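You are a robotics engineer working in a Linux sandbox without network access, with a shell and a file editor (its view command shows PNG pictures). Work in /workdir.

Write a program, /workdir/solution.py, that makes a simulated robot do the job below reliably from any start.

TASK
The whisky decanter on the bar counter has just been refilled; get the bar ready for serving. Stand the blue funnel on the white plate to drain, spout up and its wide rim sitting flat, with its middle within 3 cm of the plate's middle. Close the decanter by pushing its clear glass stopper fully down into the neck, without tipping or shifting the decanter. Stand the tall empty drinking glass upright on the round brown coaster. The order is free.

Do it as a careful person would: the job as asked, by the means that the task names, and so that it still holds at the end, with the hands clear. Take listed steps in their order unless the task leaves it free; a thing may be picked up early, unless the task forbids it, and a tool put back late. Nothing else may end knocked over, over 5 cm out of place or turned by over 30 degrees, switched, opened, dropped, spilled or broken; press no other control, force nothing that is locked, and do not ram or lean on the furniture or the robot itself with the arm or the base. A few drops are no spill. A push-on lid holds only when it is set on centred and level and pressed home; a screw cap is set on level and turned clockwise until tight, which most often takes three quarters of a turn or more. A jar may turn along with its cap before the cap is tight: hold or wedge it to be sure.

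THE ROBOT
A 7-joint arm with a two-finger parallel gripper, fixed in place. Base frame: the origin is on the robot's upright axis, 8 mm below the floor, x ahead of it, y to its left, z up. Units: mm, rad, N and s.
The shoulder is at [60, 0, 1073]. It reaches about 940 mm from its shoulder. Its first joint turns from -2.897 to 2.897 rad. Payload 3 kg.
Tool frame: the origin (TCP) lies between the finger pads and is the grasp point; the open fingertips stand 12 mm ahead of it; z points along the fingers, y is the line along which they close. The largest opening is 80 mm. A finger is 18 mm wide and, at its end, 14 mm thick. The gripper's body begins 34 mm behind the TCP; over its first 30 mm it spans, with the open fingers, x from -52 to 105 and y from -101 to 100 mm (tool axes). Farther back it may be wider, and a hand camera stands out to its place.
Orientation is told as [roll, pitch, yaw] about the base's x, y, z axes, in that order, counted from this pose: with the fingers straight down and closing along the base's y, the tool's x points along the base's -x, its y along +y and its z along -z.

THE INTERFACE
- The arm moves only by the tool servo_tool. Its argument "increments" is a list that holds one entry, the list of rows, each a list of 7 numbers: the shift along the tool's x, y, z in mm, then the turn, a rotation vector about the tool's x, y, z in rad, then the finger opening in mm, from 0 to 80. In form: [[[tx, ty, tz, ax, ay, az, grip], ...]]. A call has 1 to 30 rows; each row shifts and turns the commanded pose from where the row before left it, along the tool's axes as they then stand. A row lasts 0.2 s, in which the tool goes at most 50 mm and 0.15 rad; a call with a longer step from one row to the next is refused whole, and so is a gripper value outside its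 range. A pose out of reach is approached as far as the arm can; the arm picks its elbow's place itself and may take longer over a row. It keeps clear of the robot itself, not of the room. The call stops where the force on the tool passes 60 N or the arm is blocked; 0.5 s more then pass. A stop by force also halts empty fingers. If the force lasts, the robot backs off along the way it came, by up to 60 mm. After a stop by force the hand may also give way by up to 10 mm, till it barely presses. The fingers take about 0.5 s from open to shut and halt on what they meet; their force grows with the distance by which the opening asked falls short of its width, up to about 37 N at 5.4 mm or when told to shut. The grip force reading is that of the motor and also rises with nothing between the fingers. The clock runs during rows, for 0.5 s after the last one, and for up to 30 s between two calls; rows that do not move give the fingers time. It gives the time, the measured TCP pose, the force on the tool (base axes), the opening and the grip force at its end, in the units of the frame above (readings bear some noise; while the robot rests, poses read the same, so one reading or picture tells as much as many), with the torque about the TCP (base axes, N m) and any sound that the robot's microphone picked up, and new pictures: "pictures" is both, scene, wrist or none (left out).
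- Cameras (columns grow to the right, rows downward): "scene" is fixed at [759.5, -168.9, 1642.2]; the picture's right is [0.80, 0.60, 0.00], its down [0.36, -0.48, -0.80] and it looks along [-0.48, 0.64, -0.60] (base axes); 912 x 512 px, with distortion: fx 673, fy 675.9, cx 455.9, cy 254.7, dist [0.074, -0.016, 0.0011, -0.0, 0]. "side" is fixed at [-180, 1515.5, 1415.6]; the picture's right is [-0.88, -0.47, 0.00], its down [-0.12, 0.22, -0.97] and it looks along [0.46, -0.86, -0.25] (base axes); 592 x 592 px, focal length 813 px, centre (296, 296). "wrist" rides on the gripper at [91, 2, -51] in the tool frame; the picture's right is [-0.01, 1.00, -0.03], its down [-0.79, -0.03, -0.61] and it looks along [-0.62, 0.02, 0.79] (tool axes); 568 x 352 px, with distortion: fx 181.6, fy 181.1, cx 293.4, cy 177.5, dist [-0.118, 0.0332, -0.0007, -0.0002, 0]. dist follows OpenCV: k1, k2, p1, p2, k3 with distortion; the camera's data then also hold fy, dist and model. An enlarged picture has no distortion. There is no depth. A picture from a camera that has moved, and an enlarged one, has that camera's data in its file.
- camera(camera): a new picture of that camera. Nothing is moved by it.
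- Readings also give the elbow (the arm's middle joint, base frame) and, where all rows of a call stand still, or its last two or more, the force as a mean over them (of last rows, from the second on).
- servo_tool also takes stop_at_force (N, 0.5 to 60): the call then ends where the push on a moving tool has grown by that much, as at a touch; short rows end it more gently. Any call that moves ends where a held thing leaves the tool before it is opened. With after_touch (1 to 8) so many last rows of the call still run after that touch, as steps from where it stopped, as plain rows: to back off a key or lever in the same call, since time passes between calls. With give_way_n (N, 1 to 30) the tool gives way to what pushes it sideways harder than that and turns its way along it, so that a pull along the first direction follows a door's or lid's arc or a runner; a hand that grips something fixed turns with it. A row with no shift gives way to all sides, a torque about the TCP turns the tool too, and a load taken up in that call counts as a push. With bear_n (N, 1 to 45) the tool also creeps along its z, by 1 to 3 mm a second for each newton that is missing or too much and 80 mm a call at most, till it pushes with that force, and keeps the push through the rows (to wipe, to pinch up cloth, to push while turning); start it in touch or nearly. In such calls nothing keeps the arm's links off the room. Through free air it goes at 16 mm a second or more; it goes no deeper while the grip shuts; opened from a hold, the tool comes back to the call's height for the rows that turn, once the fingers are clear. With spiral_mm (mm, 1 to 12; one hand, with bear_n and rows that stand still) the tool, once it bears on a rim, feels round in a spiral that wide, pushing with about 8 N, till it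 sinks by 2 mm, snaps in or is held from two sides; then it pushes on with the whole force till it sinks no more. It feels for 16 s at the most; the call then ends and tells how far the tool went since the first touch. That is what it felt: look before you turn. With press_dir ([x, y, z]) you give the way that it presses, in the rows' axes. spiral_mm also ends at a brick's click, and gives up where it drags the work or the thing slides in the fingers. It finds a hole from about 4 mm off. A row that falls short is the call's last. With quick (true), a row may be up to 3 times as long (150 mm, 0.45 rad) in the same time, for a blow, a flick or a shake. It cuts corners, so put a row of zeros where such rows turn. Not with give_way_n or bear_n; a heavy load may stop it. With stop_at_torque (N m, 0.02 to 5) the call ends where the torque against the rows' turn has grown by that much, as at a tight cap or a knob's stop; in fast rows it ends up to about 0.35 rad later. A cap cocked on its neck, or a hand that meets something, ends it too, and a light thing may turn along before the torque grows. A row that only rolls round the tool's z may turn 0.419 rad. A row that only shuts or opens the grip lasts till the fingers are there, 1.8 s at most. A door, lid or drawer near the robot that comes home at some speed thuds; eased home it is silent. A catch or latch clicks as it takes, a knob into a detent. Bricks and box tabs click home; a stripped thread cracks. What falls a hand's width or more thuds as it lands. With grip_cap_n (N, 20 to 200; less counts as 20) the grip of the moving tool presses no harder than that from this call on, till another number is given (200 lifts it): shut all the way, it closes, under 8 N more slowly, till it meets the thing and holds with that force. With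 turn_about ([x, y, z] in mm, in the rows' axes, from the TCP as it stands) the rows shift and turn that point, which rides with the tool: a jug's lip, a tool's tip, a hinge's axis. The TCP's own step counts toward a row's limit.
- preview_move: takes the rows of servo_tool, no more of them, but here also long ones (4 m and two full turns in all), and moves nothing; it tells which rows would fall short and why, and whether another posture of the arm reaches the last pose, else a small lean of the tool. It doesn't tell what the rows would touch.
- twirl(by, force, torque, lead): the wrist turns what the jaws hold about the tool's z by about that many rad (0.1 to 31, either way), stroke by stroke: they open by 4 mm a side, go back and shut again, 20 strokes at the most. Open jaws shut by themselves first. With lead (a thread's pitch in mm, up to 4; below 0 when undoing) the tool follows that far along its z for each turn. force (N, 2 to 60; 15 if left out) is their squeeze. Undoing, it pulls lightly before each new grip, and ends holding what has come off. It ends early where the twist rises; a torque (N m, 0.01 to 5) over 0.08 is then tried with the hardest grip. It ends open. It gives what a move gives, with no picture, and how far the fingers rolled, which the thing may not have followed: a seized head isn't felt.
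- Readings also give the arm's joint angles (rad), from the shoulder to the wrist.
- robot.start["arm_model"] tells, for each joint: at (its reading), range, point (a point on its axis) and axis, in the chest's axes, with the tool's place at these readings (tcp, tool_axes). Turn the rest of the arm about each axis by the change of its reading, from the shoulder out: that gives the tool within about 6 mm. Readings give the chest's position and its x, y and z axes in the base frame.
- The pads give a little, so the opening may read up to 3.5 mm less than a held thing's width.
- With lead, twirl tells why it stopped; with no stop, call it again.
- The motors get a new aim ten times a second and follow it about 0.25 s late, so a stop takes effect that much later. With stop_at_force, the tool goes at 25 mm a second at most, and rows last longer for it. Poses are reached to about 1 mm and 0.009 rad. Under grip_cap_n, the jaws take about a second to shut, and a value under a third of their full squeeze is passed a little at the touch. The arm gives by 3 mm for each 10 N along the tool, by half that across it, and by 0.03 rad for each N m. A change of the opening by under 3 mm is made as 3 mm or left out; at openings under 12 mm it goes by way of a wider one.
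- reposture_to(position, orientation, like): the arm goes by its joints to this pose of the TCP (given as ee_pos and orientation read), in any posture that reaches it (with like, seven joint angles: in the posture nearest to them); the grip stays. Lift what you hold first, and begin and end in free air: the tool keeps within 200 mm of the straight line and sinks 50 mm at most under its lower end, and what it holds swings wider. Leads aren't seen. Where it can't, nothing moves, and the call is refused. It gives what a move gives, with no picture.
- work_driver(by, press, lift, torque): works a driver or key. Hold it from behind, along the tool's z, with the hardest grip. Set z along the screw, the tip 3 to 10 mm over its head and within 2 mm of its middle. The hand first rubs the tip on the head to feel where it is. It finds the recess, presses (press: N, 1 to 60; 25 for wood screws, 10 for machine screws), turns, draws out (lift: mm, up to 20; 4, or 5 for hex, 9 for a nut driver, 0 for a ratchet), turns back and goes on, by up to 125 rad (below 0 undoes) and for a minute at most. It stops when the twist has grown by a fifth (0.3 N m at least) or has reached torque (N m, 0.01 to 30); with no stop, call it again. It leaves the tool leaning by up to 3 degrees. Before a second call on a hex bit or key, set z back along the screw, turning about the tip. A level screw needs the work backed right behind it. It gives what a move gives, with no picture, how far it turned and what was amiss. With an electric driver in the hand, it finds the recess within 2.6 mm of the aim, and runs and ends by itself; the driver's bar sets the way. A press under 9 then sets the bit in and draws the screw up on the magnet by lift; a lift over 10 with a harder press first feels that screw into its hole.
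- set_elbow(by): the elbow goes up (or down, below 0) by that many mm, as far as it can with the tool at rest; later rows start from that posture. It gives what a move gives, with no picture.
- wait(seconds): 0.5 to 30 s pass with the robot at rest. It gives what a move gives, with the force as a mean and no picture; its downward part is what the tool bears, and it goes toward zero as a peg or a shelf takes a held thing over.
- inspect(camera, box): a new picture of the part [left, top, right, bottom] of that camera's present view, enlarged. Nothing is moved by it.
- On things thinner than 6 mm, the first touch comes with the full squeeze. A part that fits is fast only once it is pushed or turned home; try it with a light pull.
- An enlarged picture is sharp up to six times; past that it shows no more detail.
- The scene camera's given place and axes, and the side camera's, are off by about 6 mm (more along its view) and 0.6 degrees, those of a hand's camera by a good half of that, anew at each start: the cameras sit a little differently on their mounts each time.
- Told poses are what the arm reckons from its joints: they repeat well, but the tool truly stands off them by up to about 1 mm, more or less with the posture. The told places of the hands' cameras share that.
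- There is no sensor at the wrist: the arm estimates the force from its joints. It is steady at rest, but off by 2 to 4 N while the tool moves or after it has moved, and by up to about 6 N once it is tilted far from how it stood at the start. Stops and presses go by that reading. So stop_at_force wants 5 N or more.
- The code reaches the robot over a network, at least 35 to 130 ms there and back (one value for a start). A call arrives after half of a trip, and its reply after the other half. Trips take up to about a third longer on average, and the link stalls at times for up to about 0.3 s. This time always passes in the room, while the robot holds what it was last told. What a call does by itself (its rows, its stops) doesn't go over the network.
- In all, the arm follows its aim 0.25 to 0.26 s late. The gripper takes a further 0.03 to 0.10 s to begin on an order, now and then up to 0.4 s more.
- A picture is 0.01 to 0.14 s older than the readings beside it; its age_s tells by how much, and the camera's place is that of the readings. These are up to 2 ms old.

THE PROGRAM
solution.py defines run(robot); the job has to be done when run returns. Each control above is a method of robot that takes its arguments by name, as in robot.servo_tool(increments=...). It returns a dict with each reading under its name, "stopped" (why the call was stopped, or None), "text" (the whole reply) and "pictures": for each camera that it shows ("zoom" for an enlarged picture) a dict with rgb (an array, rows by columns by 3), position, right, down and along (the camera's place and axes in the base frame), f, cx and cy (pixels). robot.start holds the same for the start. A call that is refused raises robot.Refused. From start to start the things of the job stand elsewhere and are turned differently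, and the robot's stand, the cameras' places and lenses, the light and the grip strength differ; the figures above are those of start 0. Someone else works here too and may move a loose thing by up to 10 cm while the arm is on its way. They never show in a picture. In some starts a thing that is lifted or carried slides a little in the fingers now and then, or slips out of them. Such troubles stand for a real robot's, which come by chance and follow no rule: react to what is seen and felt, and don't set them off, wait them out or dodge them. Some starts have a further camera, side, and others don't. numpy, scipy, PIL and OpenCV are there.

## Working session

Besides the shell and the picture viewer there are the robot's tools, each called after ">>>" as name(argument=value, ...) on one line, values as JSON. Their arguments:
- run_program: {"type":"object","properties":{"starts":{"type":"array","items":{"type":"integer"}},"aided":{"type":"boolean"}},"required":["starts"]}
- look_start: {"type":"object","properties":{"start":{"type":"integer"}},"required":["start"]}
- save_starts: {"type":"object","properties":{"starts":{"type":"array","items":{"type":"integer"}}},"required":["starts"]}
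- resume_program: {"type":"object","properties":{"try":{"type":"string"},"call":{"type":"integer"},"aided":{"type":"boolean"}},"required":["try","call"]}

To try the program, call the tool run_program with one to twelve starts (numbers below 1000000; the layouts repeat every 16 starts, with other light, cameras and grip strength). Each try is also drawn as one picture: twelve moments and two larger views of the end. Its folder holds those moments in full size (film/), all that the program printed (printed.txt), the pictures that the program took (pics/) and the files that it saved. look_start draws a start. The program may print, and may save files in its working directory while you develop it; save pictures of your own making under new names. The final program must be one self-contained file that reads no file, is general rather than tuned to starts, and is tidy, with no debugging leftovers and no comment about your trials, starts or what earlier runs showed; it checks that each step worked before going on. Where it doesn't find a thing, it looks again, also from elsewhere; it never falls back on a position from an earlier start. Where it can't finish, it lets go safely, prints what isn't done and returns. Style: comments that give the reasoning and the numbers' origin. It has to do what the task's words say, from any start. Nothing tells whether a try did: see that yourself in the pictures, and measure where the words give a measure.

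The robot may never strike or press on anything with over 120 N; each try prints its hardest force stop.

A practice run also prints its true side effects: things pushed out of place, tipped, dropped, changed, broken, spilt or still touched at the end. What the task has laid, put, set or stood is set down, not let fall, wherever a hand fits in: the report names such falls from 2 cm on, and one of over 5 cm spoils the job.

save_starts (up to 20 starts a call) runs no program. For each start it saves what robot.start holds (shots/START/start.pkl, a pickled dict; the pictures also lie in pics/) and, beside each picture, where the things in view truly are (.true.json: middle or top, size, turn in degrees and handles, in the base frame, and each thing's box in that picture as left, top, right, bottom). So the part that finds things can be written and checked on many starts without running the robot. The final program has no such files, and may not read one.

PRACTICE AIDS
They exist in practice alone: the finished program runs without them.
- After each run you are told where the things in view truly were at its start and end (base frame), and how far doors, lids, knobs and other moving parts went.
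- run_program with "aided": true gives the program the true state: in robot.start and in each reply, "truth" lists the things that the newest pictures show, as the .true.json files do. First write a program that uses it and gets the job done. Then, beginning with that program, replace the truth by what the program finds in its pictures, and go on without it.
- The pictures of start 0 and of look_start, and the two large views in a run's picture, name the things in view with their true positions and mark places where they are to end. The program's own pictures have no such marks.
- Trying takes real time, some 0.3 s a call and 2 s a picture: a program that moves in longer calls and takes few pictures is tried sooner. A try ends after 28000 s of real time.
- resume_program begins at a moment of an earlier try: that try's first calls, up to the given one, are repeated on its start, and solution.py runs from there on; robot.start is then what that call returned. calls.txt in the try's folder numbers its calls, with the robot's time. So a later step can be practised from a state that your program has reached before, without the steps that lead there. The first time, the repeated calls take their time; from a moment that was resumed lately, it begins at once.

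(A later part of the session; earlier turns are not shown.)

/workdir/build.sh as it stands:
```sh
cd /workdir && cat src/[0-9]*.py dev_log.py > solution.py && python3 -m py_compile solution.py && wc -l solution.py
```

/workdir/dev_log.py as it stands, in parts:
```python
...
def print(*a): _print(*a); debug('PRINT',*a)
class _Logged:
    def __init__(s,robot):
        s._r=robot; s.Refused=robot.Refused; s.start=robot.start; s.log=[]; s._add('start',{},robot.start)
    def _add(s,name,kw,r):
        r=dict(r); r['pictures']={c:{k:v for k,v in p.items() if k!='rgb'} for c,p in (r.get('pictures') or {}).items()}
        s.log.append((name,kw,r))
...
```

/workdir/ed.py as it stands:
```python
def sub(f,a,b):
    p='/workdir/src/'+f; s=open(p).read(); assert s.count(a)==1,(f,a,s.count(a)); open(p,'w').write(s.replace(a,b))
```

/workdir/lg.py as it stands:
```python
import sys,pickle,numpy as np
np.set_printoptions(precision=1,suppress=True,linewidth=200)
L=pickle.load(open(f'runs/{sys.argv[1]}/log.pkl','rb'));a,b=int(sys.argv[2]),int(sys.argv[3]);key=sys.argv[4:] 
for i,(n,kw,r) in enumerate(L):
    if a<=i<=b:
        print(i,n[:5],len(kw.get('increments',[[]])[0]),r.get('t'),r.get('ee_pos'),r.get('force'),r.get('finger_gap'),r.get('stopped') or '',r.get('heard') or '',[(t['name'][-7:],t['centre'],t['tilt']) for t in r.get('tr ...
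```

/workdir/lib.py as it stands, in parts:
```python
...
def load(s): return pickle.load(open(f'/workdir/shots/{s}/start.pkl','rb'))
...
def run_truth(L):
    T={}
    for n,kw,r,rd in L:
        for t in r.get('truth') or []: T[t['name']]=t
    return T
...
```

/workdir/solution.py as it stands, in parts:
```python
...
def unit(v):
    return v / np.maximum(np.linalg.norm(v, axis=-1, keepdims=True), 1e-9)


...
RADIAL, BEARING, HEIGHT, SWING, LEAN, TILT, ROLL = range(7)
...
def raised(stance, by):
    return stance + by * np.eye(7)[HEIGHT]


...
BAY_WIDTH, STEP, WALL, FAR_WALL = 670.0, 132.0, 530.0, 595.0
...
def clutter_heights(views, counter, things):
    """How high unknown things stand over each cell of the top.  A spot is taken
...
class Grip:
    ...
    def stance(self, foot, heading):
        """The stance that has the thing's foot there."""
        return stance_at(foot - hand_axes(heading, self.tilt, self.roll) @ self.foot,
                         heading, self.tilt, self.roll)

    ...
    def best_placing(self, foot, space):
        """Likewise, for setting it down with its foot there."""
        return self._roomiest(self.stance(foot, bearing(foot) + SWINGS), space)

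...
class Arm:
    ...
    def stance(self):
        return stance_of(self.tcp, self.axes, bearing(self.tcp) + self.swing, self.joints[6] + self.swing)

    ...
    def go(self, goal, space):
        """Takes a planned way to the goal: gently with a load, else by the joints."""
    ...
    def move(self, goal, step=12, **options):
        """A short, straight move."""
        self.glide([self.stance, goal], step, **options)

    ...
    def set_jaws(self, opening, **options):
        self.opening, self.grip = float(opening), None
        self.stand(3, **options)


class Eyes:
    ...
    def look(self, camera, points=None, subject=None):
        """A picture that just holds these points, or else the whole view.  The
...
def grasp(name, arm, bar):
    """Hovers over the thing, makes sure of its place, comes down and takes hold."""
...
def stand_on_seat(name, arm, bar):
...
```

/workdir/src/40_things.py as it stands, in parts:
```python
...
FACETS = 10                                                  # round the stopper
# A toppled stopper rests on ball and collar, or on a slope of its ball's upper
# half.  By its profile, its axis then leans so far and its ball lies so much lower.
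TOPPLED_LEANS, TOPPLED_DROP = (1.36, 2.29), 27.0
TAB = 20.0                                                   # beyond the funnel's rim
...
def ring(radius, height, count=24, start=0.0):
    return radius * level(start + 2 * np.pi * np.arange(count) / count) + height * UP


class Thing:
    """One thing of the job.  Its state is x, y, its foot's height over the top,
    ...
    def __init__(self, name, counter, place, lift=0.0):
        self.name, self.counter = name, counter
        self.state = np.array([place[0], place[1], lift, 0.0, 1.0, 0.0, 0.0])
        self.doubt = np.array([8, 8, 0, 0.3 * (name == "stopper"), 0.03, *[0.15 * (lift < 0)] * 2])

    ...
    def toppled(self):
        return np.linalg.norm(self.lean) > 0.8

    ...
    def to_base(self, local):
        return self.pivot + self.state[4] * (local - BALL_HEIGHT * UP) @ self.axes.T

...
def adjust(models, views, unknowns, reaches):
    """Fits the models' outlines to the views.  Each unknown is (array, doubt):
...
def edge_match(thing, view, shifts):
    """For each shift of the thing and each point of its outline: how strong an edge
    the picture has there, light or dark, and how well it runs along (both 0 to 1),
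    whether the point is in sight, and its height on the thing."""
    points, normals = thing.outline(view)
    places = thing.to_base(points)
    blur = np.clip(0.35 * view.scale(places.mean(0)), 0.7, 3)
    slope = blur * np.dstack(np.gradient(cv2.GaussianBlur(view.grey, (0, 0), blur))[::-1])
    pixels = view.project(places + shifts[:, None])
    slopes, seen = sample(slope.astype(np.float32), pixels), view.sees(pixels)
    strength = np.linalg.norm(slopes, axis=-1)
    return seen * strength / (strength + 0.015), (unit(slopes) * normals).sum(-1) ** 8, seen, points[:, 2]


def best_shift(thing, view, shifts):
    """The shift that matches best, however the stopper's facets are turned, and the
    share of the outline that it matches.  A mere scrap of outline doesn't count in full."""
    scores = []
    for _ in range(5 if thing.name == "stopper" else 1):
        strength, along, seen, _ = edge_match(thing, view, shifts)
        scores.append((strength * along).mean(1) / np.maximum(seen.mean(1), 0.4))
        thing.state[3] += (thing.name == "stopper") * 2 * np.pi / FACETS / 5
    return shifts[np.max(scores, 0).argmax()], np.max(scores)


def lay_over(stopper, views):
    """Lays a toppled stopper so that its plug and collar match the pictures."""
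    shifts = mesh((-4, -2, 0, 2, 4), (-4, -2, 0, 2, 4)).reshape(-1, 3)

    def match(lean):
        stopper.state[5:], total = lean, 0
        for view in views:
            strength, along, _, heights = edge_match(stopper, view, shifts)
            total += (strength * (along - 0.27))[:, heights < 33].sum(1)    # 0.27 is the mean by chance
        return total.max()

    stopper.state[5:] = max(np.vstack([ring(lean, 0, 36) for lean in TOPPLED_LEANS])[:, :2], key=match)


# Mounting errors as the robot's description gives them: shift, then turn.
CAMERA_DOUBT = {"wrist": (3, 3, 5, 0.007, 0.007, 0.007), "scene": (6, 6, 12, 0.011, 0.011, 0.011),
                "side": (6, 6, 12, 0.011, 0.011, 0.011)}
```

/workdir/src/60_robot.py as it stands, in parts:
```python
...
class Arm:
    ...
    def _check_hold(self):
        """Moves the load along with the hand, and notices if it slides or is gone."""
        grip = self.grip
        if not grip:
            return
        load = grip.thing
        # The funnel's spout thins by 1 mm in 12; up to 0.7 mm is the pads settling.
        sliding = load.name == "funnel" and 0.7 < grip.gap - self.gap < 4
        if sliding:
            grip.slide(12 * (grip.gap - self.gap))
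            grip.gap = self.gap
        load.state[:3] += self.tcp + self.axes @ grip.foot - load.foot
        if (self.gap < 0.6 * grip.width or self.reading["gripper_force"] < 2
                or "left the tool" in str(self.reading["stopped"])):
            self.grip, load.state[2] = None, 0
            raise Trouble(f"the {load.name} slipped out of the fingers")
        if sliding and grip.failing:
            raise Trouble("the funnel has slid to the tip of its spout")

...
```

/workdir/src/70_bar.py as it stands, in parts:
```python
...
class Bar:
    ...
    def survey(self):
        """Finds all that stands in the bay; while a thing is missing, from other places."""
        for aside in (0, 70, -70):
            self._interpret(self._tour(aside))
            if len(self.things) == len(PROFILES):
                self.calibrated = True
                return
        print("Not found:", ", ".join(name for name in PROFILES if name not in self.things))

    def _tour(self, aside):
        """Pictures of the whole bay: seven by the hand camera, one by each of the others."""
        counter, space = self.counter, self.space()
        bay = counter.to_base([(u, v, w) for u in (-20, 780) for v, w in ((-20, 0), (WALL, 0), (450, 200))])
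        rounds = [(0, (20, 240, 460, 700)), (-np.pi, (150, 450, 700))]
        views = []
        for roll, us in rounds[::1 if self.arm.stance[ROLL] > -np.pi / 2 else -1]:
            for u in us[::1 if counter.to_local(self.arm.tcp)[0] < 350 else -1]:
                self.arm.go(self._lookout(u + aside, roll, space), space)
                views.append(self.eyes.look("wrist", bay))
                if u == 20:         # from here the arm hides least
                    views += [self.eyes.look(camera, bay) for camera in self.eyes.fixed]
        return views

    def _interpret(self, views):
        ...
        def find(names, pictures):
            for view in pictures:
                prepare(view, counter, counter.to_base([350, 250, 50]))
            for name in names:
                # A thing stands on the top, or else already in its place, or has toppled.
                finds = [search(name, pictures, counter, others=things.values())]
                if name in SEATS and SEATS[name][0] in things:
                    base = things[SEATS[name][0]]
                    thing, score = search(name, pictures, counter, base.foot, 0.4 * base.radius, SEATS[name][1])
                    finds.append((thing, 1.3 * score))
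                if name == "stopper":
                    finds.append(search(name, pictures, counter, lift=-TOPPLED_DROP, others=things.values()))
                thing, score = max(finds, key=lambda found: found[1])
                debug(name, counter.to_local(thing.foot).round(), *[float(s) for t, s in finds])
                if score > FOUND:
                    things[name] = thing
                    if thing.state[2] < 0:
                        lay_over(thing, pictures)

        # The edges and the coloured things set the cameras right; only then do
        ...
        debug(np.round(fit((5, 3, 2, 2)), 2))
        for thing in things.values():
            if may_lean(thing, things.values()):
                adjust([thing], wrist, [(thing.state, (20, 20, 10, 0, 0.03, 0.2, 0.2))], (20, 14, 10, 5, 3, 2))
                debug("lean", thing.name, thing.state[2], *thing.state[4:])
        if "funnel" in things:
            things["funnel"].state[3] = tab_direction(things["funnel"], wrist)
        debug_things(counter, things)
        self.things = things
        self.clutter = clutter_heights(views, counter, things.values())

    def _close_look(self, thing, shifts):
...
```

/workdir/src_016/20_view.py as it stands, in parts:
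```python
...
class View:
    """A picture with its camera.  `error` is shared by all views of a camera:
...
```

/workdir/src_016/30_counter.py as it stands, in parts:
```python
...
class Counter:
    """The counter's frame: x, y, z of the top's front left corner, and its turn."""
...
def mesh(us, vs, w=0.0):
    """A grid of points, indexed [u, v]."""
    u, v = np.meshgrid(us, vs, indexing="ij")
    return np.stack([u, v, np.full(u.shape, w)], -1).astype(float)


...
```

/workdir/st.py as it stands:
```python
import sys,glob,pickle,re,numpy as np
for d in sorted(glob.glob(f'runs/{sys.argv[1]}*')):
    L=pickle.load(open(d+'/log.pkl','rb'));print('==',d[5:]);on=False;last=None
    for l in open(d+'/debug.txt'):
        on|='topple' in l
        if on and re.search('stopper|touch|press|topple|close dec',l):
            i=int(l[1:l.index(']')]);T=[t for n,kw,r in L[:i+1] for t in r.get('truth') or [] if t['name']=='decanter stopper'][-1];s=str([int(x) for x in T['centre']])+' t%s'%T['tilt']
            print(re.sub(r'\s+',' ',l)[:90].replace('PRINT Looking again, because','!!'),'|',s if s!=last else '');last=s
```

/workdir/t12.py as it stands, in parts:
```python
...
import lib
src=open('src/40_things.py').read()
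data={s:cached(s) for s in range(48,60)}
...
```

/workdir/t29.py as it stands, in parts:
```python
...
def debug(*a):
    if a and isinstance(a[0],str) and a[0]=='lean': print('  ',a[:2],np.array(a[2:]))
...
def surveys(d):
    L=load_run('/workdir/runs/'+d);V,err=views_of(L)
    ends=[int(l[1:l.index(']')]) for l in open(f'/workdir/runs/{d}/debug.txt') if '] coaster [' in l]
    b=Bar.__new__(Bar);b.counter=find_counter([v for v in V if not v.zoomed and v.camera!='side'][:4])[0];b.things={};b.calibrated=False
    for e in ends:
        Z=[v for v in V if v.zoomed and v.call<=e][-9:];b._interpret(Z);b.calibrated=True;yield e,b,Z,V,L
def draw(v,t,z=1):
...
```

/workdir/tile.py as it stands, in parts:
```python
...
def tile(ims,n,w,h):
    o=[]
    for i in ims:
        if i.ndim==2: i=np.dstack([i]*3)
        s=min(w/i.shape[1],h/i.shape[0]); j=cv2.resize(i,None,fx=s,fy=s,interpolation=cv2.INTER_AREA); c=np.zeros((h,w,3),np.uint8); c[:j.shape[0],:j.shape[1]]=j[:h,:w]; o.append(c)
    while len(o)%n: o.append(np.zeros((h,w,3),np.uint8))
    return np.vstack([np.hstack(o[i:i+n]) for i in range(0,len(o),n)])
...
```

View /workdir/v/a.png

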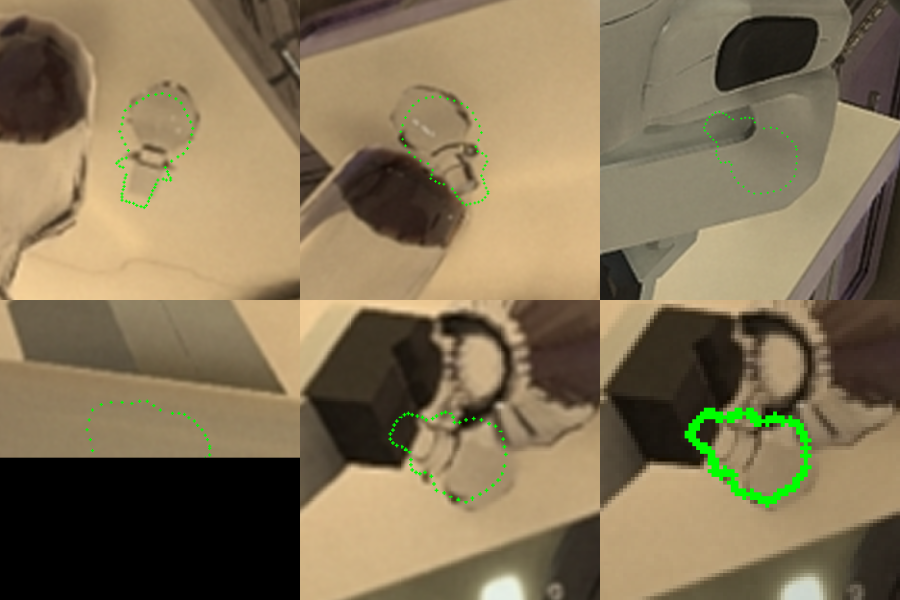

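```bash
cd /workdir && cp -r src src_019 && python3 - <<'E'
from ed import sub
sub('70_bar.py','''        for aside in (0, 70, -70):
            self._interpret(self._tour(aside))
''','''        bay = self.counter.to_base([(u, v, w) for u in (-20, 780) for v, w in ((-20, 0), (WALL, 0), (450, 200))])
        for aside in (0, 70, -70):
            views = self._tour(aside, bay)
            self.things = self._interpret(views)
            stopper = self.things.get("stopper")
            if stopper and stopper.state[2] < 0:
                # It has toppled.  Which way its plug points shows only in enlarged pictures.
                around = stopper.pivot + np.vstack([ring(70, -25, 8), ring(70, 45, 8)])
                if not lay_over(stopper, self._tour(aside, around)):
                    del self.things["stopper"]
            self.clutter = clutter_heights(views, self.counter, self.things.values())
''')
sub('70_bar.py','''    def _tour(self, aside):
        """Pictures of the whole bay: seven by the hand camera, one by each of the others."""
        counter, space = self.counter, self.space()
        bay = counter.to_base([(u, v, w) for u in (-20, 780) for v, w in ((-20, 0), (WALL, 0), (450, 200))])
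''','''    def _tour(self, aside, points):
        """Pictures that hold these points: seven by the hand camera, one by each of the others."""
        counter, space = self.counter, self.space()
''')
sub('70_bar.py','look("wrist", bay)','look("wrist", points)')
sub('70_bar.py','look(camera, bay)','look(camera, points)')
sub('70_bar.py','''                    if thing.state[2] < 0:
                        lay_over(thing, pictures)
''','')
sub('70_bar.py','''        self.things = things
        self.clutter = clutter_heights(views, counter, things.values())
''','''        return things
''')
sub('40_things.py','''[:, :2], key=match)
''','''[:, :2], key=match)
    return True
''')
s=open('t29.py').read().replace('b._interpret(Z);','b.things=b._interpret(Z);b.clutter=clutter_heights(Z,b.counter,b.things.values());');open('t29.py','w').write(s)
s=open('dev_log.py').read().replace("s.start=robot.start; s.log=[]; s._add('start',{},robot.start)","""s.start=robot.start; s.log=[]
        if 'scene' not in (s.start.get('pictures') or {}): s.start=dict(robot.wait(seconds=0.5),pictures={c:robot.camera(camera=c)['pictures'][c] for c in('scene','wrist','side')})
        s._add('start',{},s.start)""");open('dev_log.py','w').write(s)
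E
cat > dev_topple.py <<'E'

# ---- practice only: do glass and funnel, let the stopper fall on its way, look at it and stop
def serve(arm,bar):
    r=np.random.default_rng(abs(int(arm.robot.start['ee_pos'][0]*10)))
    bar.survey()
    for k in('glass','funnel'): stand_on_seat(k,arm,bar)
    grasp('stopper',arm,bar); g=arm.grip
    arm.move(raised(g.origin,25),6)
    way=bar.things['decanter'].foot-g.thing.foot; way[2]=0
    foot=g.thing.foot+unit(way)*(np.linalg.norm(way)-110)*r.uniform(0.2,1); sp=bar.space(g.thing)
    arm.go(g.stance(foot,g.best_placing(foot,sp)[2]),sp)
    a=r.uniform(0,6.28); debug('topple',a)
    s0=arm.stance; s=s0.copy(); s[TILT]+=0.2*np.cos(a); s[LEAN]+=0.2*np.sin(a); arm.move(s,6)
    arm.set_jaws(80); arm.move(raised(s0,50)); arm.robot.wait(seconds=3)
    bar.survey()
    return []
E
sh build.sh; cat dev_topple.py >> solution.py
```

```text
1647 solution.py
```

>>> run_program(starts=[64,65,66,67,68,69,70,71,72,73,74,75], aided=true)

```text
start 64: the program ran to its end; ended at 92 s after 58 calls; force stops 0; side effects: funnel is still touched; picture: runs/020_start64/film.png
truly, at the start (base frame, mm): funnel middle [325.0, 342.0, 985.0], turned -136.0 degrees; side plate middle [244.0, 553.0, 932.0], turned 112.0 degrees; crystal decanter middle [447.0, 209.0, 1026.0], turned -73.0 degrees; highball glass middle [479.0, 551.0, 995.0], turned -47.0 degrees; coaster middle [576.0, 670.0, 926.0], turned 151.0 degrees; whisky tumbler middle [642.0, 414.0, 1460.0], turned -42.0 degrees; whisky tumbler middle [567.0, 501.0, 1460.0], turned -47.0 degrees
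truly, at the end (base frame, mm): funnel middle [422.0, 326.0, 1028.0], turned -136.0 degrees; side plate middle [244.0, 553.0, 932.0], turned 112.0 degrees; crystal decanter middle [447.0, 209.0, 1026.0], turned -73.0 degrees; highball glass middle [575.0, 668.0, 1002.0], turned -47.0 degrees; coaster middle [576.0, 670.0, 926.0], turned 151.0 degrees; decanter stopper middle [509.0, 356.0, 960.0], turned -11.0 degrees; wine cork middle [651.0, 450.0, 944.0], turned -50.0 degrees; left bar cabinet drawer middle [402.0, 498.0, 781.0], slid to 0.0 (shut 0.0, open 408.0); whisky tumbler middle [567.0, 501.0, 1460.0], turned -47.0 degrees; whisky tumbler middle [642.0, 414.0, 1460.0], turned -42.0 degrees; caramel syrup bottle middle [352.0, 769.0, 1023.0], turned 4.0 degrees
truly, parts that move: left bar cabinet drawer slides from 0 (shut) to 408 (open) mm: 0 at the start, 0 to 0 on the way, 0 at the end
Giving up, because the funnel slipped out of the fingers.
Not done: the glass is not in its place at the coaster.
Not done: the funnel is not in its place at the plate.
Not done: the stopper is not in its place at the decanter.

start 65: the program ran to its end; ended at 202 s after 120 calls; force stops 0; side effects: decanter/cap tipped; picture: runs/020_start65/film.png
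truly, at the start (base frame, mm): funnel middle [386.0, 506.0, 968.0], turned 76.0 degrees; side plate middle [130.0, 543.0, 915.0], turned -27.0 degrees; crystal decanter middle [541.0, 448.0, 1009.0], turned 42.0 degrees; highball glass middle [272.0, 745.0, 978.0], turned 170.0 degrees; coaster middle [114.0, 755.0, 909.0], turned -28.0 degrees; bitters bottle middle [338.0, 641.0, 970.0], turned -10.0 degrees
truly, at the end (base frame, mm): funnel middle [130.0, 544.0, 974.0], turned 106.0 degrees; side plate middle [130.0, 543.0, 915.0], turned -27.0 degrees; crystal decanter middle [541.0, 448.0, 1009.0], turned 42.0 degrees; highball glass middle [115.0, 754.0, 985.0], turned 178.0 degrees; coaster middle [114.0, 755.0, 909.0], turned -28.0 degrees; decanter stopper middle [388.0, 521.0, 938.0], turned -78.0 degrees
truly, parts that move: left bar cabinet drawer slides from 0 (shut) to 408 (open) mm: 52.2 at the start, 52.2 to 52.2 on the way, 52.2 at the end
The bar is ready.

start 66: the program ran to its end; ended at 203 s after 112 calls; force stops 0; side effects: decanter/cap tipped; picture: runs/020_start66/film.png
truly, at the start (base frame, mm): funnel middle [333.0, 453.0, 974.0], turned 65.0 degrees; side plate middle [204.0, 611.0, 922.0], turned -49.0 degrees; crystal decanter middle [443.0, 275.0, 1015.0], turned 89.0 degrees; highball glass middle [468.0, 569.0, 984.0], turned -58.0 degrees; coaster middle [391.0, 689.0, 915.0], turned -94.0 degrees
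truly, at the end (base frame, mm): funnel middle [204.0, 612.0, 980.0], turned 84.0 degrees; side plate middle [204.0, 611.0, 922.0], turned -49.0 degrees; crystal decanter middle [443.0, 275.0, 1015.0], turned 89.0 degrees; highball glass middle [391.0, 689.0, 991.0], turned -53.0 degrees; coaster middle [391.0, 689.0, 915.0], turned -94.0 degrees; rooibos box middle [635.0, 321.0, 972.0], turned -154.0 degrees
truly, parts that move: left bar cabinet drawer slides from 0 (shut) to 408 (open) mm: 0 at the start, 0 to 0 on the way, 0 at the end
The bar is ready.

start 67: the program ran to its end; ended at 209 s after 118 calls; force stops 0; side effects: decanter/cap tipped; picture: runs/020_start67/film.png
truly, at the start (base frame, mm): funnel middle [410.0, 299.0, 976.0], turned -24.0 degrees; side plate middle [237.0, 559.0, 923.0], turned 32.0 degrees; crystal decanter middle [498.0, 171.0, 1017.0], turned -140.0 degrees; highball glass middle [487.0, 546.0, 986.0], turned 135.0 degrees; coaster middle [344.0, 742.0, 917.0], turned -161.0 degrees; whisky tumbler middle [674.0, 408.0, 1451.0], turned -43.0 degrees; whisky tumbler middle [602.0, 496.0, 1451.0], turned -48.0 degrees; kitchen roll middle [755.0, 130.0, 1028.0], turned -45.0 degrees; whisky tumbler middle [528.0, 588.0, 1451.0], turned -56.0 degrees; decanter stopper middle [576.0, 369.0, 951.0], turned -51.0 degrees
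truly, at the end (base frame, mm): funnel middle [238.0, 560.0, 982.0], turned 38.0 degrees; side plate middle [237.0, 559.0, 923.0], turned 32.0 degrees; crystal decanter middle [498.0, 171.0, 1017.0], turned -140.0 degrees; highball glass middle [345.0, 742.0, 993.0], turned 150.0 degrees; coaster middle [344.0, 742.0, 917.0], turned -161.0 degrees; kitchen roll middle [755.0, 130.0, 1028.0], turned -45.0 degrees; decanter stopper middle [401.0, 244.0, 946.0], turned -65.0 degrees; whisky tumbler middle [674.0, 408.0, 1451.0], turned -43.0 degrees
truly, parts that move: left bar cabinet drawer slides from 0 (shut) to 408 (open) mm: 0 at the start, 0 to 0 on the way, 0 at the end
The bar is ready.

start 68: the program ran to its end; ended at 220 s after 119 calls; force stops 0; side effects: decanter/cap tipped; picture: runs/020_start68/film.png
truly, at the start (base frame, mm): funnel middle [342.0, 499.0, 973.0], turned -25.0 degrees; side plate middle [173.0, 657.0, 921.0], turned -24.0 degrees; crystal decanter middle [450.0, 246.0, 1014.0], turned -34.0 degrees; highball glass middle [447.0, 611.0, 983.0], turned -48.0 degrees; coaster middle [314.0, 882.0, 914.0], turned -92.0 degrees
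truly, at the end (base frame, mm): funnel middle [172.0, 659.0, 979.0], turned -6.0 degrees; side plate middle [173.0, 657.0, 921.0], turned -24.0 degrees; crystal decanter middle [450.0, 246.0, 1014.0], turned -34.0 degrees; highball glass middle [312.0, 883.0, 990.0], turned -58.0 degrees; coaster middle [314.0, 882.0, 914.0], turned -92.0 degrees; drink can middle [667.0, 333.0, 972.0], turned -141.0 degrees; decanter stopper middle [369.0, 356.0, 933.0], turned 16.0 degrees; whisky tumbler middle [609.0, 490.0, 1448.0], turned -35.0 degrees
truly, parts that move: left bar cabinet drawer slides from 0 (shut) to 408 (open) mm: 0 at the start, 0 to 0 on the way, 0 at the end
The bar is ready.

start 69: the program ran to its end; ended at 208 s after 118 calls; force stops 0; side effects: decanter/cap tipped; picture: runs/020_start69/film.png
truly, at the start (base frame, mm): funnel middle [429.0, 331.0, 981.0], turned 174.0 degrees; side plate middle [227.0, 430.0, 928.0], turned 41.0 degrees; crystal decanter middle [501.0, 148.0, 1022.0], turned -23.0 degrees; highball glass middle [496.0, 490.0, 991.0], turned 166.0 degrees; coaster middle [326.0, 725.0, 922.0], turned 79.0 degrees; decanter stopper middle [603.0, 324.0, 956.0], turned -39.0 degrees
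truly, at the end (base frame, mm): funnel middle [227.0, 431.0, 987.0], turned -163.0 degrees; side plate middle [227.0, 430.0, 928.0], turned 41.0 degrees; crystal decanter middle [501.0, 148.0, 1022.0], turned -23.0 degrees; highball glass middle [327.0, 724.0, 998.0], turned -173.0 degrees; coaster middle [326.0, 725.0, 922.0], turned 79.0 degrees
truly, parts that move: left bar cabinet drawer slides from 0 (shut) to 408 (open) mm: 0 at the start, 0 to 0 on the way, 0 at the end; middle bar cabinet drawer slides from 0 (shut) to 334 (open) mm: 0 at the start, 0 to 0 on the way, 0 at the end
The bar is ready.

start 70: the program ran to its end; ended at 232 s after 122 calls; force stops 0; side effects: decanter/cap tipped; picture: runs/020_start70/film.png
truly, at the start (base frame, mm): funnel middle [328.0, 432.0, 984.0], turned -141.0 degrees; side plate middle [179.0, 664.0, 932.0], turned 85.0 degrees; crystal decanter middle [430.0, 268.0, 1026.0], turned -130.0 degrees; highball glass middle [417.0, 555.0, 995.0], turned -64.0 degrees; coaster middle [346.0, 884.0, 925.0], turned -28.0 degrees; decanter stopper middle [495.0, 438.0, 960.0], turned -46.0 degrees; whisky tumbler middle [427.0, 652.0, 1459.0], turned -51.0 degrees; wine cork middle [589.0, 515.0, 944.0], turned -46.0 degrees
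truly, at the end (base frame, mm): funnel middle [180.0, 665.0, 991.0], turned -136.0 degrees; side plate middle [179.0, 664.0, 932.0], turned 86.0 degrees; crystal decanter middle [430.0, 267.0, 1026.0], turned -130.0 degrees; highball glass middle [345.0, 883.0, 1002.0], turned -58.0 degrees; coaster middle [346.0, 884.0, 925.0], turned -28.0 degrees; decanter stopper middle [329.0, 398.0, 944.0], turned 168.0 degrees
truly, parts that move: left bar cabinet drawer slides from 0 (shut) to 408 (open) mm: 0 at the start, 0 to 0 on the way, 0 at the end
The bar is ready.

start 71: the program ran to its end; ended at 209 s after 116 calls; force stops 0; side effects: decanter/cap tipped; picture: runs/020_start71/film.png
truly, at the start (base frame, mm): funnel middle [424.0, 349.0, 968.0], turned -130.0 degrees; side plate middle [257.0, 519.0, 915.0], turned 101.0 degrees; crystal decanter middle [523.0, 220.0, 1009.0], turned -138.0 degrees; highball glass middle [471.0, 554.0, 978.0], turned 37.0 degrees; coaster middle [391.0, 790.0, 909.0], turned 167.0 degrees; whisky tumbler middle [588.0, 508.0, 1443.0], turned -47.0 degrees; whisky tumbler middle [662.0, 420.0, 1443.0], turned -42.0 degrees; whisky tumbler middle [513.0, 598.0, 1443.0], turned -56.0 degrees
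truly, at the end (base frame, mm): funnel middle [260.0, 520.0, 974.0], turned -86.0 degrees; side plate middle [257.0, 519.0, 915.0], turned 101.0 degrees; crystal decanter middle [523.0, 220.0, 1009.0], turned -138.0 degrees; highball glass middle [389.0, 787.0, 985.0], turned 55.0 degrees; coaster middle [392.0, 790.0, 909.0], turned 167.0 degrees; decanter stopper middle [553.0, 318.0, 938.0], turned 17.0 degrees; whisky tumbler middle [662.0, 420.0, 1443.0], turned -42.0 degrees; drink can middle [666.0, 343.0, 966.0], turned 88.0 degrees
truly, parts that move: left bar cabinet drawer slides from 0 (shut) to 408 (open) mm: 0 at the start, 0 to 0 on the way, 0 at the end
The bar is ready.

start 72: the program ran to its end; ended at 209 s after 121 calls; force stops 0; side effects: decanter/cap tipped; picture: runs/020_start72/film.png
truly, at the start (base frame, mm): funnel middle [246.0, 412.0, 979.0], turned 141.0 degrees; side plate middle [69.0, 667.0, 926.0], turned -48.0 degrees; crystal decanter middle [389.0, 294.0, 1020.0], turned -180.0 degrees; highball glass middle [407.0, 610.0, 989.0], turned 143.0 degrees; coaster middle [393.0, 815.0, 920.0], turned 69.0 degrees
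truly, at the end (base frame, mm): funnel middle [68.0, 668.0, 985.0], turned -162.0 degrees; side plate middle [69.0, 667.0, 926.0], turned -48.0 degrees; crystal decanter middle [389.0, 294.0, 1020.0], turned -180.0 degrees; highball glass middle [391.0, 815.0, 996.0], turned 150.0 degrees; coaster middle [393.0, 815.0, 920.0], turned 69.0 degrees; decanter stopper middle [298.0, 405.0, 938.0], turned -72.0 degrees
truly, parts that move: left bar cabinet drawer slides from 0 (shut) to 408 (open) mm: 0 at the start, 0 to 0 on the way, 0 at the end
The bar is ready.

start 73: the program ran to its end; ended at 233 s after 125 calls; force stops 0; side effects: decanter/cap tipped; picture: runs/020_start73/film.png
truly, at the start (base frame, mm): funnel middle [501.0, 88.0, 971.0], turned -162.0 degrees; side plate middle [457.0, 367.0, 919.0], turned 137.0 degrees; crystal decanter middle [635.0, -28.0, 1012.0], turned -170.0 degrees; highball glass middle [698.0, 228.0, 981.0], turned -176.0 degrees; coaster middle [657.0, 557.0, 912.0], turned 17.0 degrees
truly, at the end (base frame, mm): funnel middle [457.0, 369.0, 977.0], turned -130.0 degrees; side plate middle [457.0, 367.0, 919.0], turned 137.0 degrees; crystal decanter middle [635.0, -28.0, 1012.0], turned -170.0 degrees; highball glass middle [658.0, 558.0, 988.0], turned -148.0 degrees; coaster middle [657.0, 557.0, 912.0], turned 17.0 degrees
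truly, parts that move: left bar cabinet drawer slides from 0 (shut) to 408 (open) mm: 0 at the start, 0 to 0 on the way, 0 at the end
The bar is ready.

start 74: the program ran to its end; ended at 217 s after 124 calls; force stops 0; side effects: decanter/cap tipped; picture: runs/020_start74/film.png
truly, at the start (base frame, mm): funnel middle [341.0, 504.0, 969.0], turned -130.0 degrees; side plate middle [106.0, 456.0, 916.0], turned -120.0 degrees; crystal decanter middle [563.0, 410.0, 1010.0], turned -177.0 degrees; highball glass middle [321.0, 678.0, 979.0], turned -12.0 degrees; coaster middle [169.0, 755.0, 910.0], turned -114.0 degrees; whisky tumbler middle [420.0, 667.0, 1443.0], turned -4.0 degrees; decanter stopper middle [491.0, 558.0, 944.0], turned -7.0 degrees
truly, at the end (base frame, mm): funnel middle [105.0, 457.0, 975.0], turned -107.0 degrees; side plate middle [106.0, 456.0, 916.0], turned -120.0 degrees; crystal decanter middle [563.0, 410.0, 1010.0], turned -177.0 degrees; highball glass middle [169.0, 755.0, 986.0], turned 14.0 degrees; coaster middle [169.0, 755.0, 910.0], turned -114.0 degrees; wine bottle middle [727.0, 533.0, 1056.0], turned 38.0 degrees; decanter stopper middle [492.0, 518.0, 939.0], turned 19.0 degrees
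truly, parts that move: left bar cabinet drawer slides from 0 (shut) to 408 (open) mm: 0 at the start, 0 to 0 on the way, 0 at the end
The bar is ready.

start 75: the program ran to its end; ended at 232 s after 127 calls; force stops 0; side effects: decanter/cap tipped; cork was pushed out of place; picture: runs/020_start75/film.png
truly, at the start (base frame, mm): funnel middle [313.0, 320.0, 978.0], turned -51.0 degrees; side plate middle [152.0, 461.0, 926.0], turned -39.0 degrees; crystal decanter middle [456.0, 143.0, 1019.0], turned -142.0 degrees; highball glass middle [419.0, 535.0, 988.0], turned -77.0 degrees; coaster middle [242.0, 726.0, 919.0], turned 83.0 degrees; whisky tumbler middle [525.0, 469.0, 1453.0], turned -35.0 degrees; whisky tumbler middle [433.0, 542.0, 1453.0], turned -44.0 degrees; decanter stopper middle [528.0, 339.0, 954.0], turned -39.0 degrees; whisky tumbler middle [344.0, 614.0, 1453.0], turned -29.0 degrees; shot glass middle [533.0, 602.0, 1438.0], turned -53.0 degrees; marmalade jar middle [562.0, 489.0, 972.0], turned 41.0 degrees; succulent middle [648.0, 309.0, 968.0], turned -158.0 degrees; wine cork middle [605.0, 419.0, 938.0], turned -39.0 degrees
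truly, at the end (base frame, mm): funnel middle [153.0, 463.0, 984.0], turned -21.0 degrees; side plate middle [152.0, 462.0, 926.0], turned -39.0 degrees; crystal decanter middle [456.0, 143.0, 1019.0], turned -142.0 degrees; highball glass middle [242.0, 725.0, 995.0], turned -58.0 degrees; coaster middle [242.0, 726.0, 919.0], turned 83.0 degrees
truly, parts that move: left glass cabinet right door turns from 0 (shut) to 92 (open) degrees: 0 at the start, 0 to 0 on the way, 0 at the end; left glass cabinet left door turns from 0 (shut) to 92 (open) degrees: 0 at the start, 0 to 0 on the way, 0 at the end; left bar cabinet drawer slides from 0 (shut) to 408 (open) mm: 0 at the start, 0 to 0 on the way, 0 at the end
The bar is ready.
```

```bash
cd /workdir && sh build.sh; python3 st.py 020 | grep -v topple | cut -c1-130 | paste - -
```

```text
1647 solution.py
== 020_start64	== 020_start65
[100] stopper [425. 106. -27.] 0.28 0.12 0.63  | [388, 521, 938] t131	== 020_start66
[92] stopper [610. 298. -27.] 0.22 0.09 0.32  | [658, 400, 944] t131	== 020_start67
[98] stopper [504. 20. -27.] 0.19 0.10 0.36  | [401, 244, 946] t131	== 020_start68
[98] stopper [455. 85. -27.] 0.23 0.09 0.66  | [369, 356, 933] t78	== 020_start69
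[97] stopper [469. 335. -27.] 0.24 0.12 0.61  | [623, 438, 940] t78	== 020_start70
[102] stopper [435. 85. -27.] 0.28 0.09 0.65  | [329, 398, 944] t78	== 020_start71
[96] stopper [559. 185. -27.] 0.24 0.07 0.51  | [553, 318, 938] t131	== 020_start72
[100] stopper [436. 95. -27.] 0.19 0.11 0.53  | [298, 405, 938] t78	== 020_start73
[103] stopper [436. 265. -27.] 0.22 0.13 0.42  | [726, 130, 947] t179	== 020_start74
[103] stopper [531. 196. -27.] 0.24 0.18 0.38  | [492, 518, 939] t131	== 020_start75
[103] stopper [506. 353. -27.] 0.24 0.17 0.38  | [587, 423, 948] t131	
```

```bash
cd /workdir && sed -i "s/r.get('finger_gap'),r.get('stopped')/r.get('finger_gap'),r.get('gripper_force'),r.get('stopped')/" lg.py && python3 lg.py 020_start64 56 58 funnel | cut -c1-230; python3 lg.py 016_start109 53 57 | cut -c1-130; python3 - <<'E'
import glob,pickle,numpy as np
# readings while told to be shut on something
o=[]
for d in sorted(glob.glob('/workdir/runs/01[0-9]*')+glob.glob('/workdir/runs/020*')):
    try:L=pickle.load(open(d+'/log.pkl','rb'))
    except: continue
    for i,(n,kw,r) in enumerate(L):
        if n=='servo_tool' and kw['increments'][0][-1][6]==0 and r['finger_gap']>3: o.append((r['gripper_force'],r['finger_gap'],d[14:],i))
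o.sort();print(len(o),o[:14],o[len(o)//2])
E
```

```text
56 servo 3 87.4 [427.2, 334.0, 1020.9] [0.4, 0.3, -0.7] 20.9 0.0   [('funnel', [422.0, 326.0, 985.0], 0)]
57 servo 3 88.6 [427.2, 334.0, 1020.8] [0.3, 0.2, -0.7] 16.6 26.7   [('funnel', [422.0, 326.0, 985.0], 0)]
58 servo 13 91.8 [426.8, 333.9, 1064.2] [0.0, 1.2, -2.7] 17.3 0.5   [('funnel', [422.0, 326.0, 1028.0], 0)]
53 servo 3 95.1 [237.7, 440.9, 1023.1] [1.3, 0.6, 1.2] 16.8 27.6   []
54 servo 13 98.3 [238.1, 441.0, 1066.5] [0.2, 1.2, -1.6] 17.8 0.6   []
55 servo 3 99.9 [238.3, 441.0, 1066.4] [0.6, 2.9, -1.6] 80.0 0.0   []
56 servo 15 103.5 [238.2, 441.7, 1116.5] [-0.3, 1.6, -0.7] 80.0 0.0   []
57 servo 3 104.7 [238.2, 441.6, 1116.2] [-0.3, 1.6, -0.7] 80.0 0.0   []
2118 [(0.1, 16.8, '012_start78', 100), (0.5, 17.3, '020_start64', 58), (0.6, 17.8, '016_start109', 54), (19.3, 47.5, '019_start115', 86), (19.3, 64.4, '019_start115', 33), (19.4, 47.5, '019_start115', 88), (19.6, 47.5, '019_start115', 78), (19.6, 47.5, '019_start115', 81), (19.7, 47.3, '019_start115', 89), (19.8, 47.5, '019_start115', 83), (19.8, 47.5, '019_start115', 85), (19.8, 64.4, '019_start115', 35), (19.9, 16.7, '019_start115', 56), (19.9, 16.7, '019_start115', 57)] (42.9, 64.2, '019_start117', 32)
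```

```bash
cd /workdir && python3 - <<'E'
from ed import sub
sub('60_robot.py','''        if (self.gap < 0.6 * grip.width or self.reading["gripper_force"] < 2
                or "left the tool" in str(self.reading["stopped"])):
''','''        if self.gap < 0.6 * grip.width or "left the tool" in str(self.reading["stopped"]):
''')
E
cat > t34.py <<'E'
from t29 import *
from multiprocessing import Pool
def f(d):
    for e,b,Z,V,L in surveys(d[5:]): pass
    Z=[v for v in V if v.zoomed][-9:]
    return d[-2:],b.counter.state,{n:t.state for n,t in b.things.items()},b.clutter,[v.__dict__ for v in Z],run_truth(L)['decanter stopper']
if __name__=='__main__':
    R=Pool(2).map(f,sorted(glob.glob('runs/020*'))[1:]);pickle.dump(R,open('cache/lying2.pkl','wb'))
    cv2.imwrite('v/a.png',tile([v['rgb'][...,::-1] for r in (R[1],R[3],R[8]) for v in r[4]][:27],9,170,150))
E
export OMP_NUM_THREADS=1 OPENBLAS_NUM_THREADS=1; python3 t34.py
```

```text
(no output)
```

View /workdir/v/a.png

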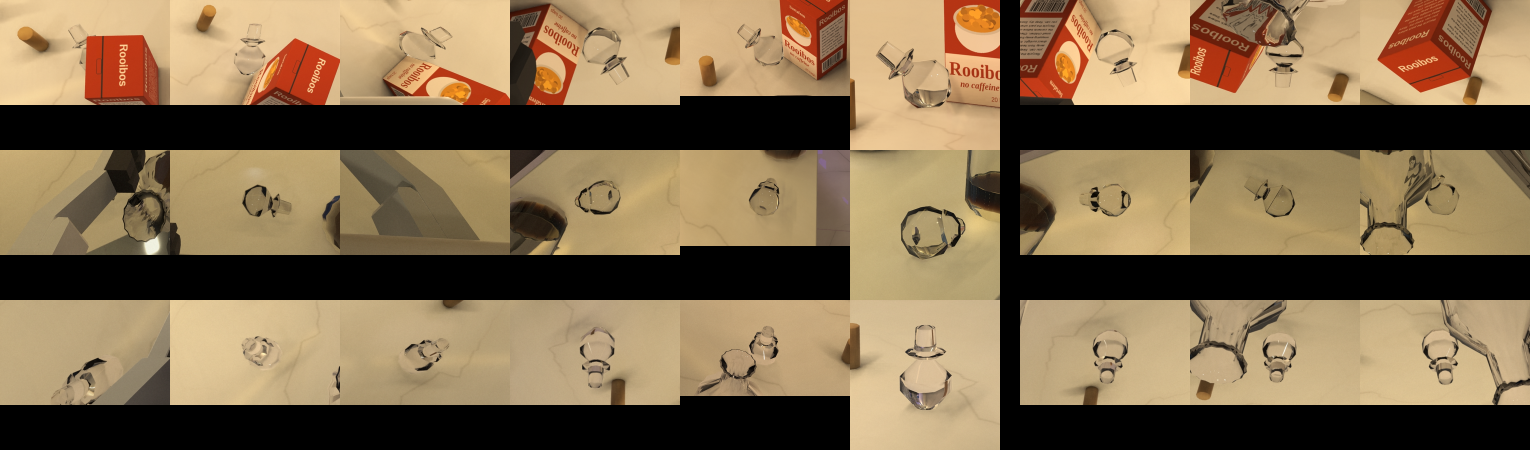

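```bash
cd /workdir && python3 - <<'E'
s=open('src/40_things.py').read()
a=s.index('def lay_over');b=s.index('# Mounting errors')
s=s[:a]+'''def lay_over(stopper, views):
    """Lays a toppled stopper so that it matches these close views, first on a coarse
    grid of places and leans.  Gives the share of its outline that they bear out."""
    shifts = mesh(*[np.arange(-15, 15.1, 1.5)] * 2).reshape(-1, 3)

    def match(lean):
        stopper.state[5:] = lean
        matches = [edge_match(stopper, view, shifts) for view in views]
        return sum((strength * (along - 0.27)).sum(1) for strength, along, _ in matches)   # 0.27 is chance

    leans = np.vstack([ring(lean, 0, 36) for lean in TOPPLED_LEANS])[:, :2]
    scores = np.array([match(lean) for lean in leans])
    stopper.state[5:] = leans[scores.max(1).argmax()]
    stopper.state[:3] += shifts[scores.max(0).argmax()]
    debug("lay", stopper.state[5:], scores.max(1).reshape(3, -1).max(1))
    return adjust([stopper], views, [(stopper.state, (3, 3, 1, 0.3, 0.02, 0.1, 0.1))], (3, 2, 2))[0]


'''+s[b:]
s=s.replace('''    whether the point is in sight, and its height on the thing."""''','''    and whether the point is in sight."""''').replace('** 8, seen, points[:, 2]','** 8, seen').replace('strength, along, seen, _ =','strength, along, seen =')
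s=s.replace('(1.36, 2.29), 27.0','(1.36, 2.29, np.pi), 27.0').replace('0.03, *[0.15 * (lift < 0)] * 2])','0.03]) * (lift >= 0)')
s=s.replace('''# A toppled stopper rests on ball and collar, or on a slope of its ball's upper
# half.  By its profile,''','''# A toppled stopper rests on ball and collar, on a slope of its ball's upper half, or on
# its head.  By its profile,''')
open('src/40_things.py','w').write(s)
E
sed -i 's/def f(d):/def f(d):\n    pass/' t34.py; cat > t35.py <<'E'
from t29 import *
from multiprocessing import Pool
def f(x):
    d,cs,th,cl,vd,T=x;o=[]
    lib.debug=lambda *a:o.append(a[2].round())
    V=[View.__new__(View) for v in vd];[v.__dict__.update(x) for v,x in zip(V,vd)];W=[v for v in V if v.camera=='wrist']
    C=Counter(cs);s=Thing('stopper',C,th['stopper'],-27);f0=s.foot;t=time.process_time();sh=lay_over(s,W);t=time.process_time()-t
    g=Thing('stopper',C,th['stopper'][:2]+(45,30),-27);sg=lay_over(g,W)
    return f"{d} true {np.radians(T['tilt']):.2f} est {np.linalg.norm(s.lean):.2f} moved {(s.foot-f0).round()} err {(s.to_base([0,0,38])-T['centre']).round(1)} share {sh:.2f} off {sg:.2f} {o[0]} {o[1].max()} {t:.0f}s"
if __name__=='__main__': print(*Pool(2).map(f,pickle.load(open('cache/lying2.pkl','rb'))),sep='\n')
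E
export OMP_NUM_THREADS=1 OPENBLAS_NUM_THREADS=1; python3 t34.py; python3 t35.py
```

```text
65 true 2.29 est 2.28 moved [ 1.  1. -2.] err [-0.7 -0.3  0.7] share 0.74 off 0.22 [ 82. 178.  78.] 31.0 7s
66 true 2.29 est 2.28 moved [-0.  0. -1.] err [ 0.4 -0.1  0.9] share 0.53 off 0.11 [ 57. 119.  57.] 27.0 7s
67 true 2.29 est 2.27 moved [ 1. -1. -1.] err [ 0.3 -0.5 -1.5] share 0.48 off 0.24 [ 55. 132.  51.] 21.0 7s
68 true 1.36 est 1.35 moved [ 1.  1. -1.] err [-0.4  1.8 -0.8] share 0.76 off 0.19 [106.  74.  61.] 24.0 7s
69 true 1.36 est 1.36 moved [-0. -2. -0.] err [ 0.1 -1.3  0.1] share 0.76 off 0.22 [239. 101.  95.] 37.0 7s
70 true 1.36 est 1.38 moved [ 0. -1. -0.] err [-0.   0.1 -0.4] share 0.78 off 0.17 [127.  71.  65.] 27.0 7s
71 true 2.29 est 2.26 moved [ 2.  0. -2.] err [-0.3 -0.  -0.3] share 0.48 off 0.16 [ 61. 127.  58.] 30.0 7s
72 true 1.36 est 1.37 moved [4. 0. 0.] err [ 0.4 -0.5  0.1] share 0.66 off 0.11 [154.  57.  43.] 21.0 7s
73 true 3.12 est 3.14 moved [ 1. -1. -2.] err [ 0.3  1.  -2.4] share 0.74 off 0.13 [ 59.  71. 154.] 27.0 8s
74 true 2.29 est 2.27 moved [-0.  0. -1.] err [-0.4 -1.6  0.7] share 0.60 off 0.15 [ 53. 118.  48.] 23.0 8s
75 true 2.29 est 2.28 moved [-1.  3. -1.] err [-0.3 -0.7  0.2] share 0.61 off 0.23 [ 92. 136.  74.] 36.0 8s
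```

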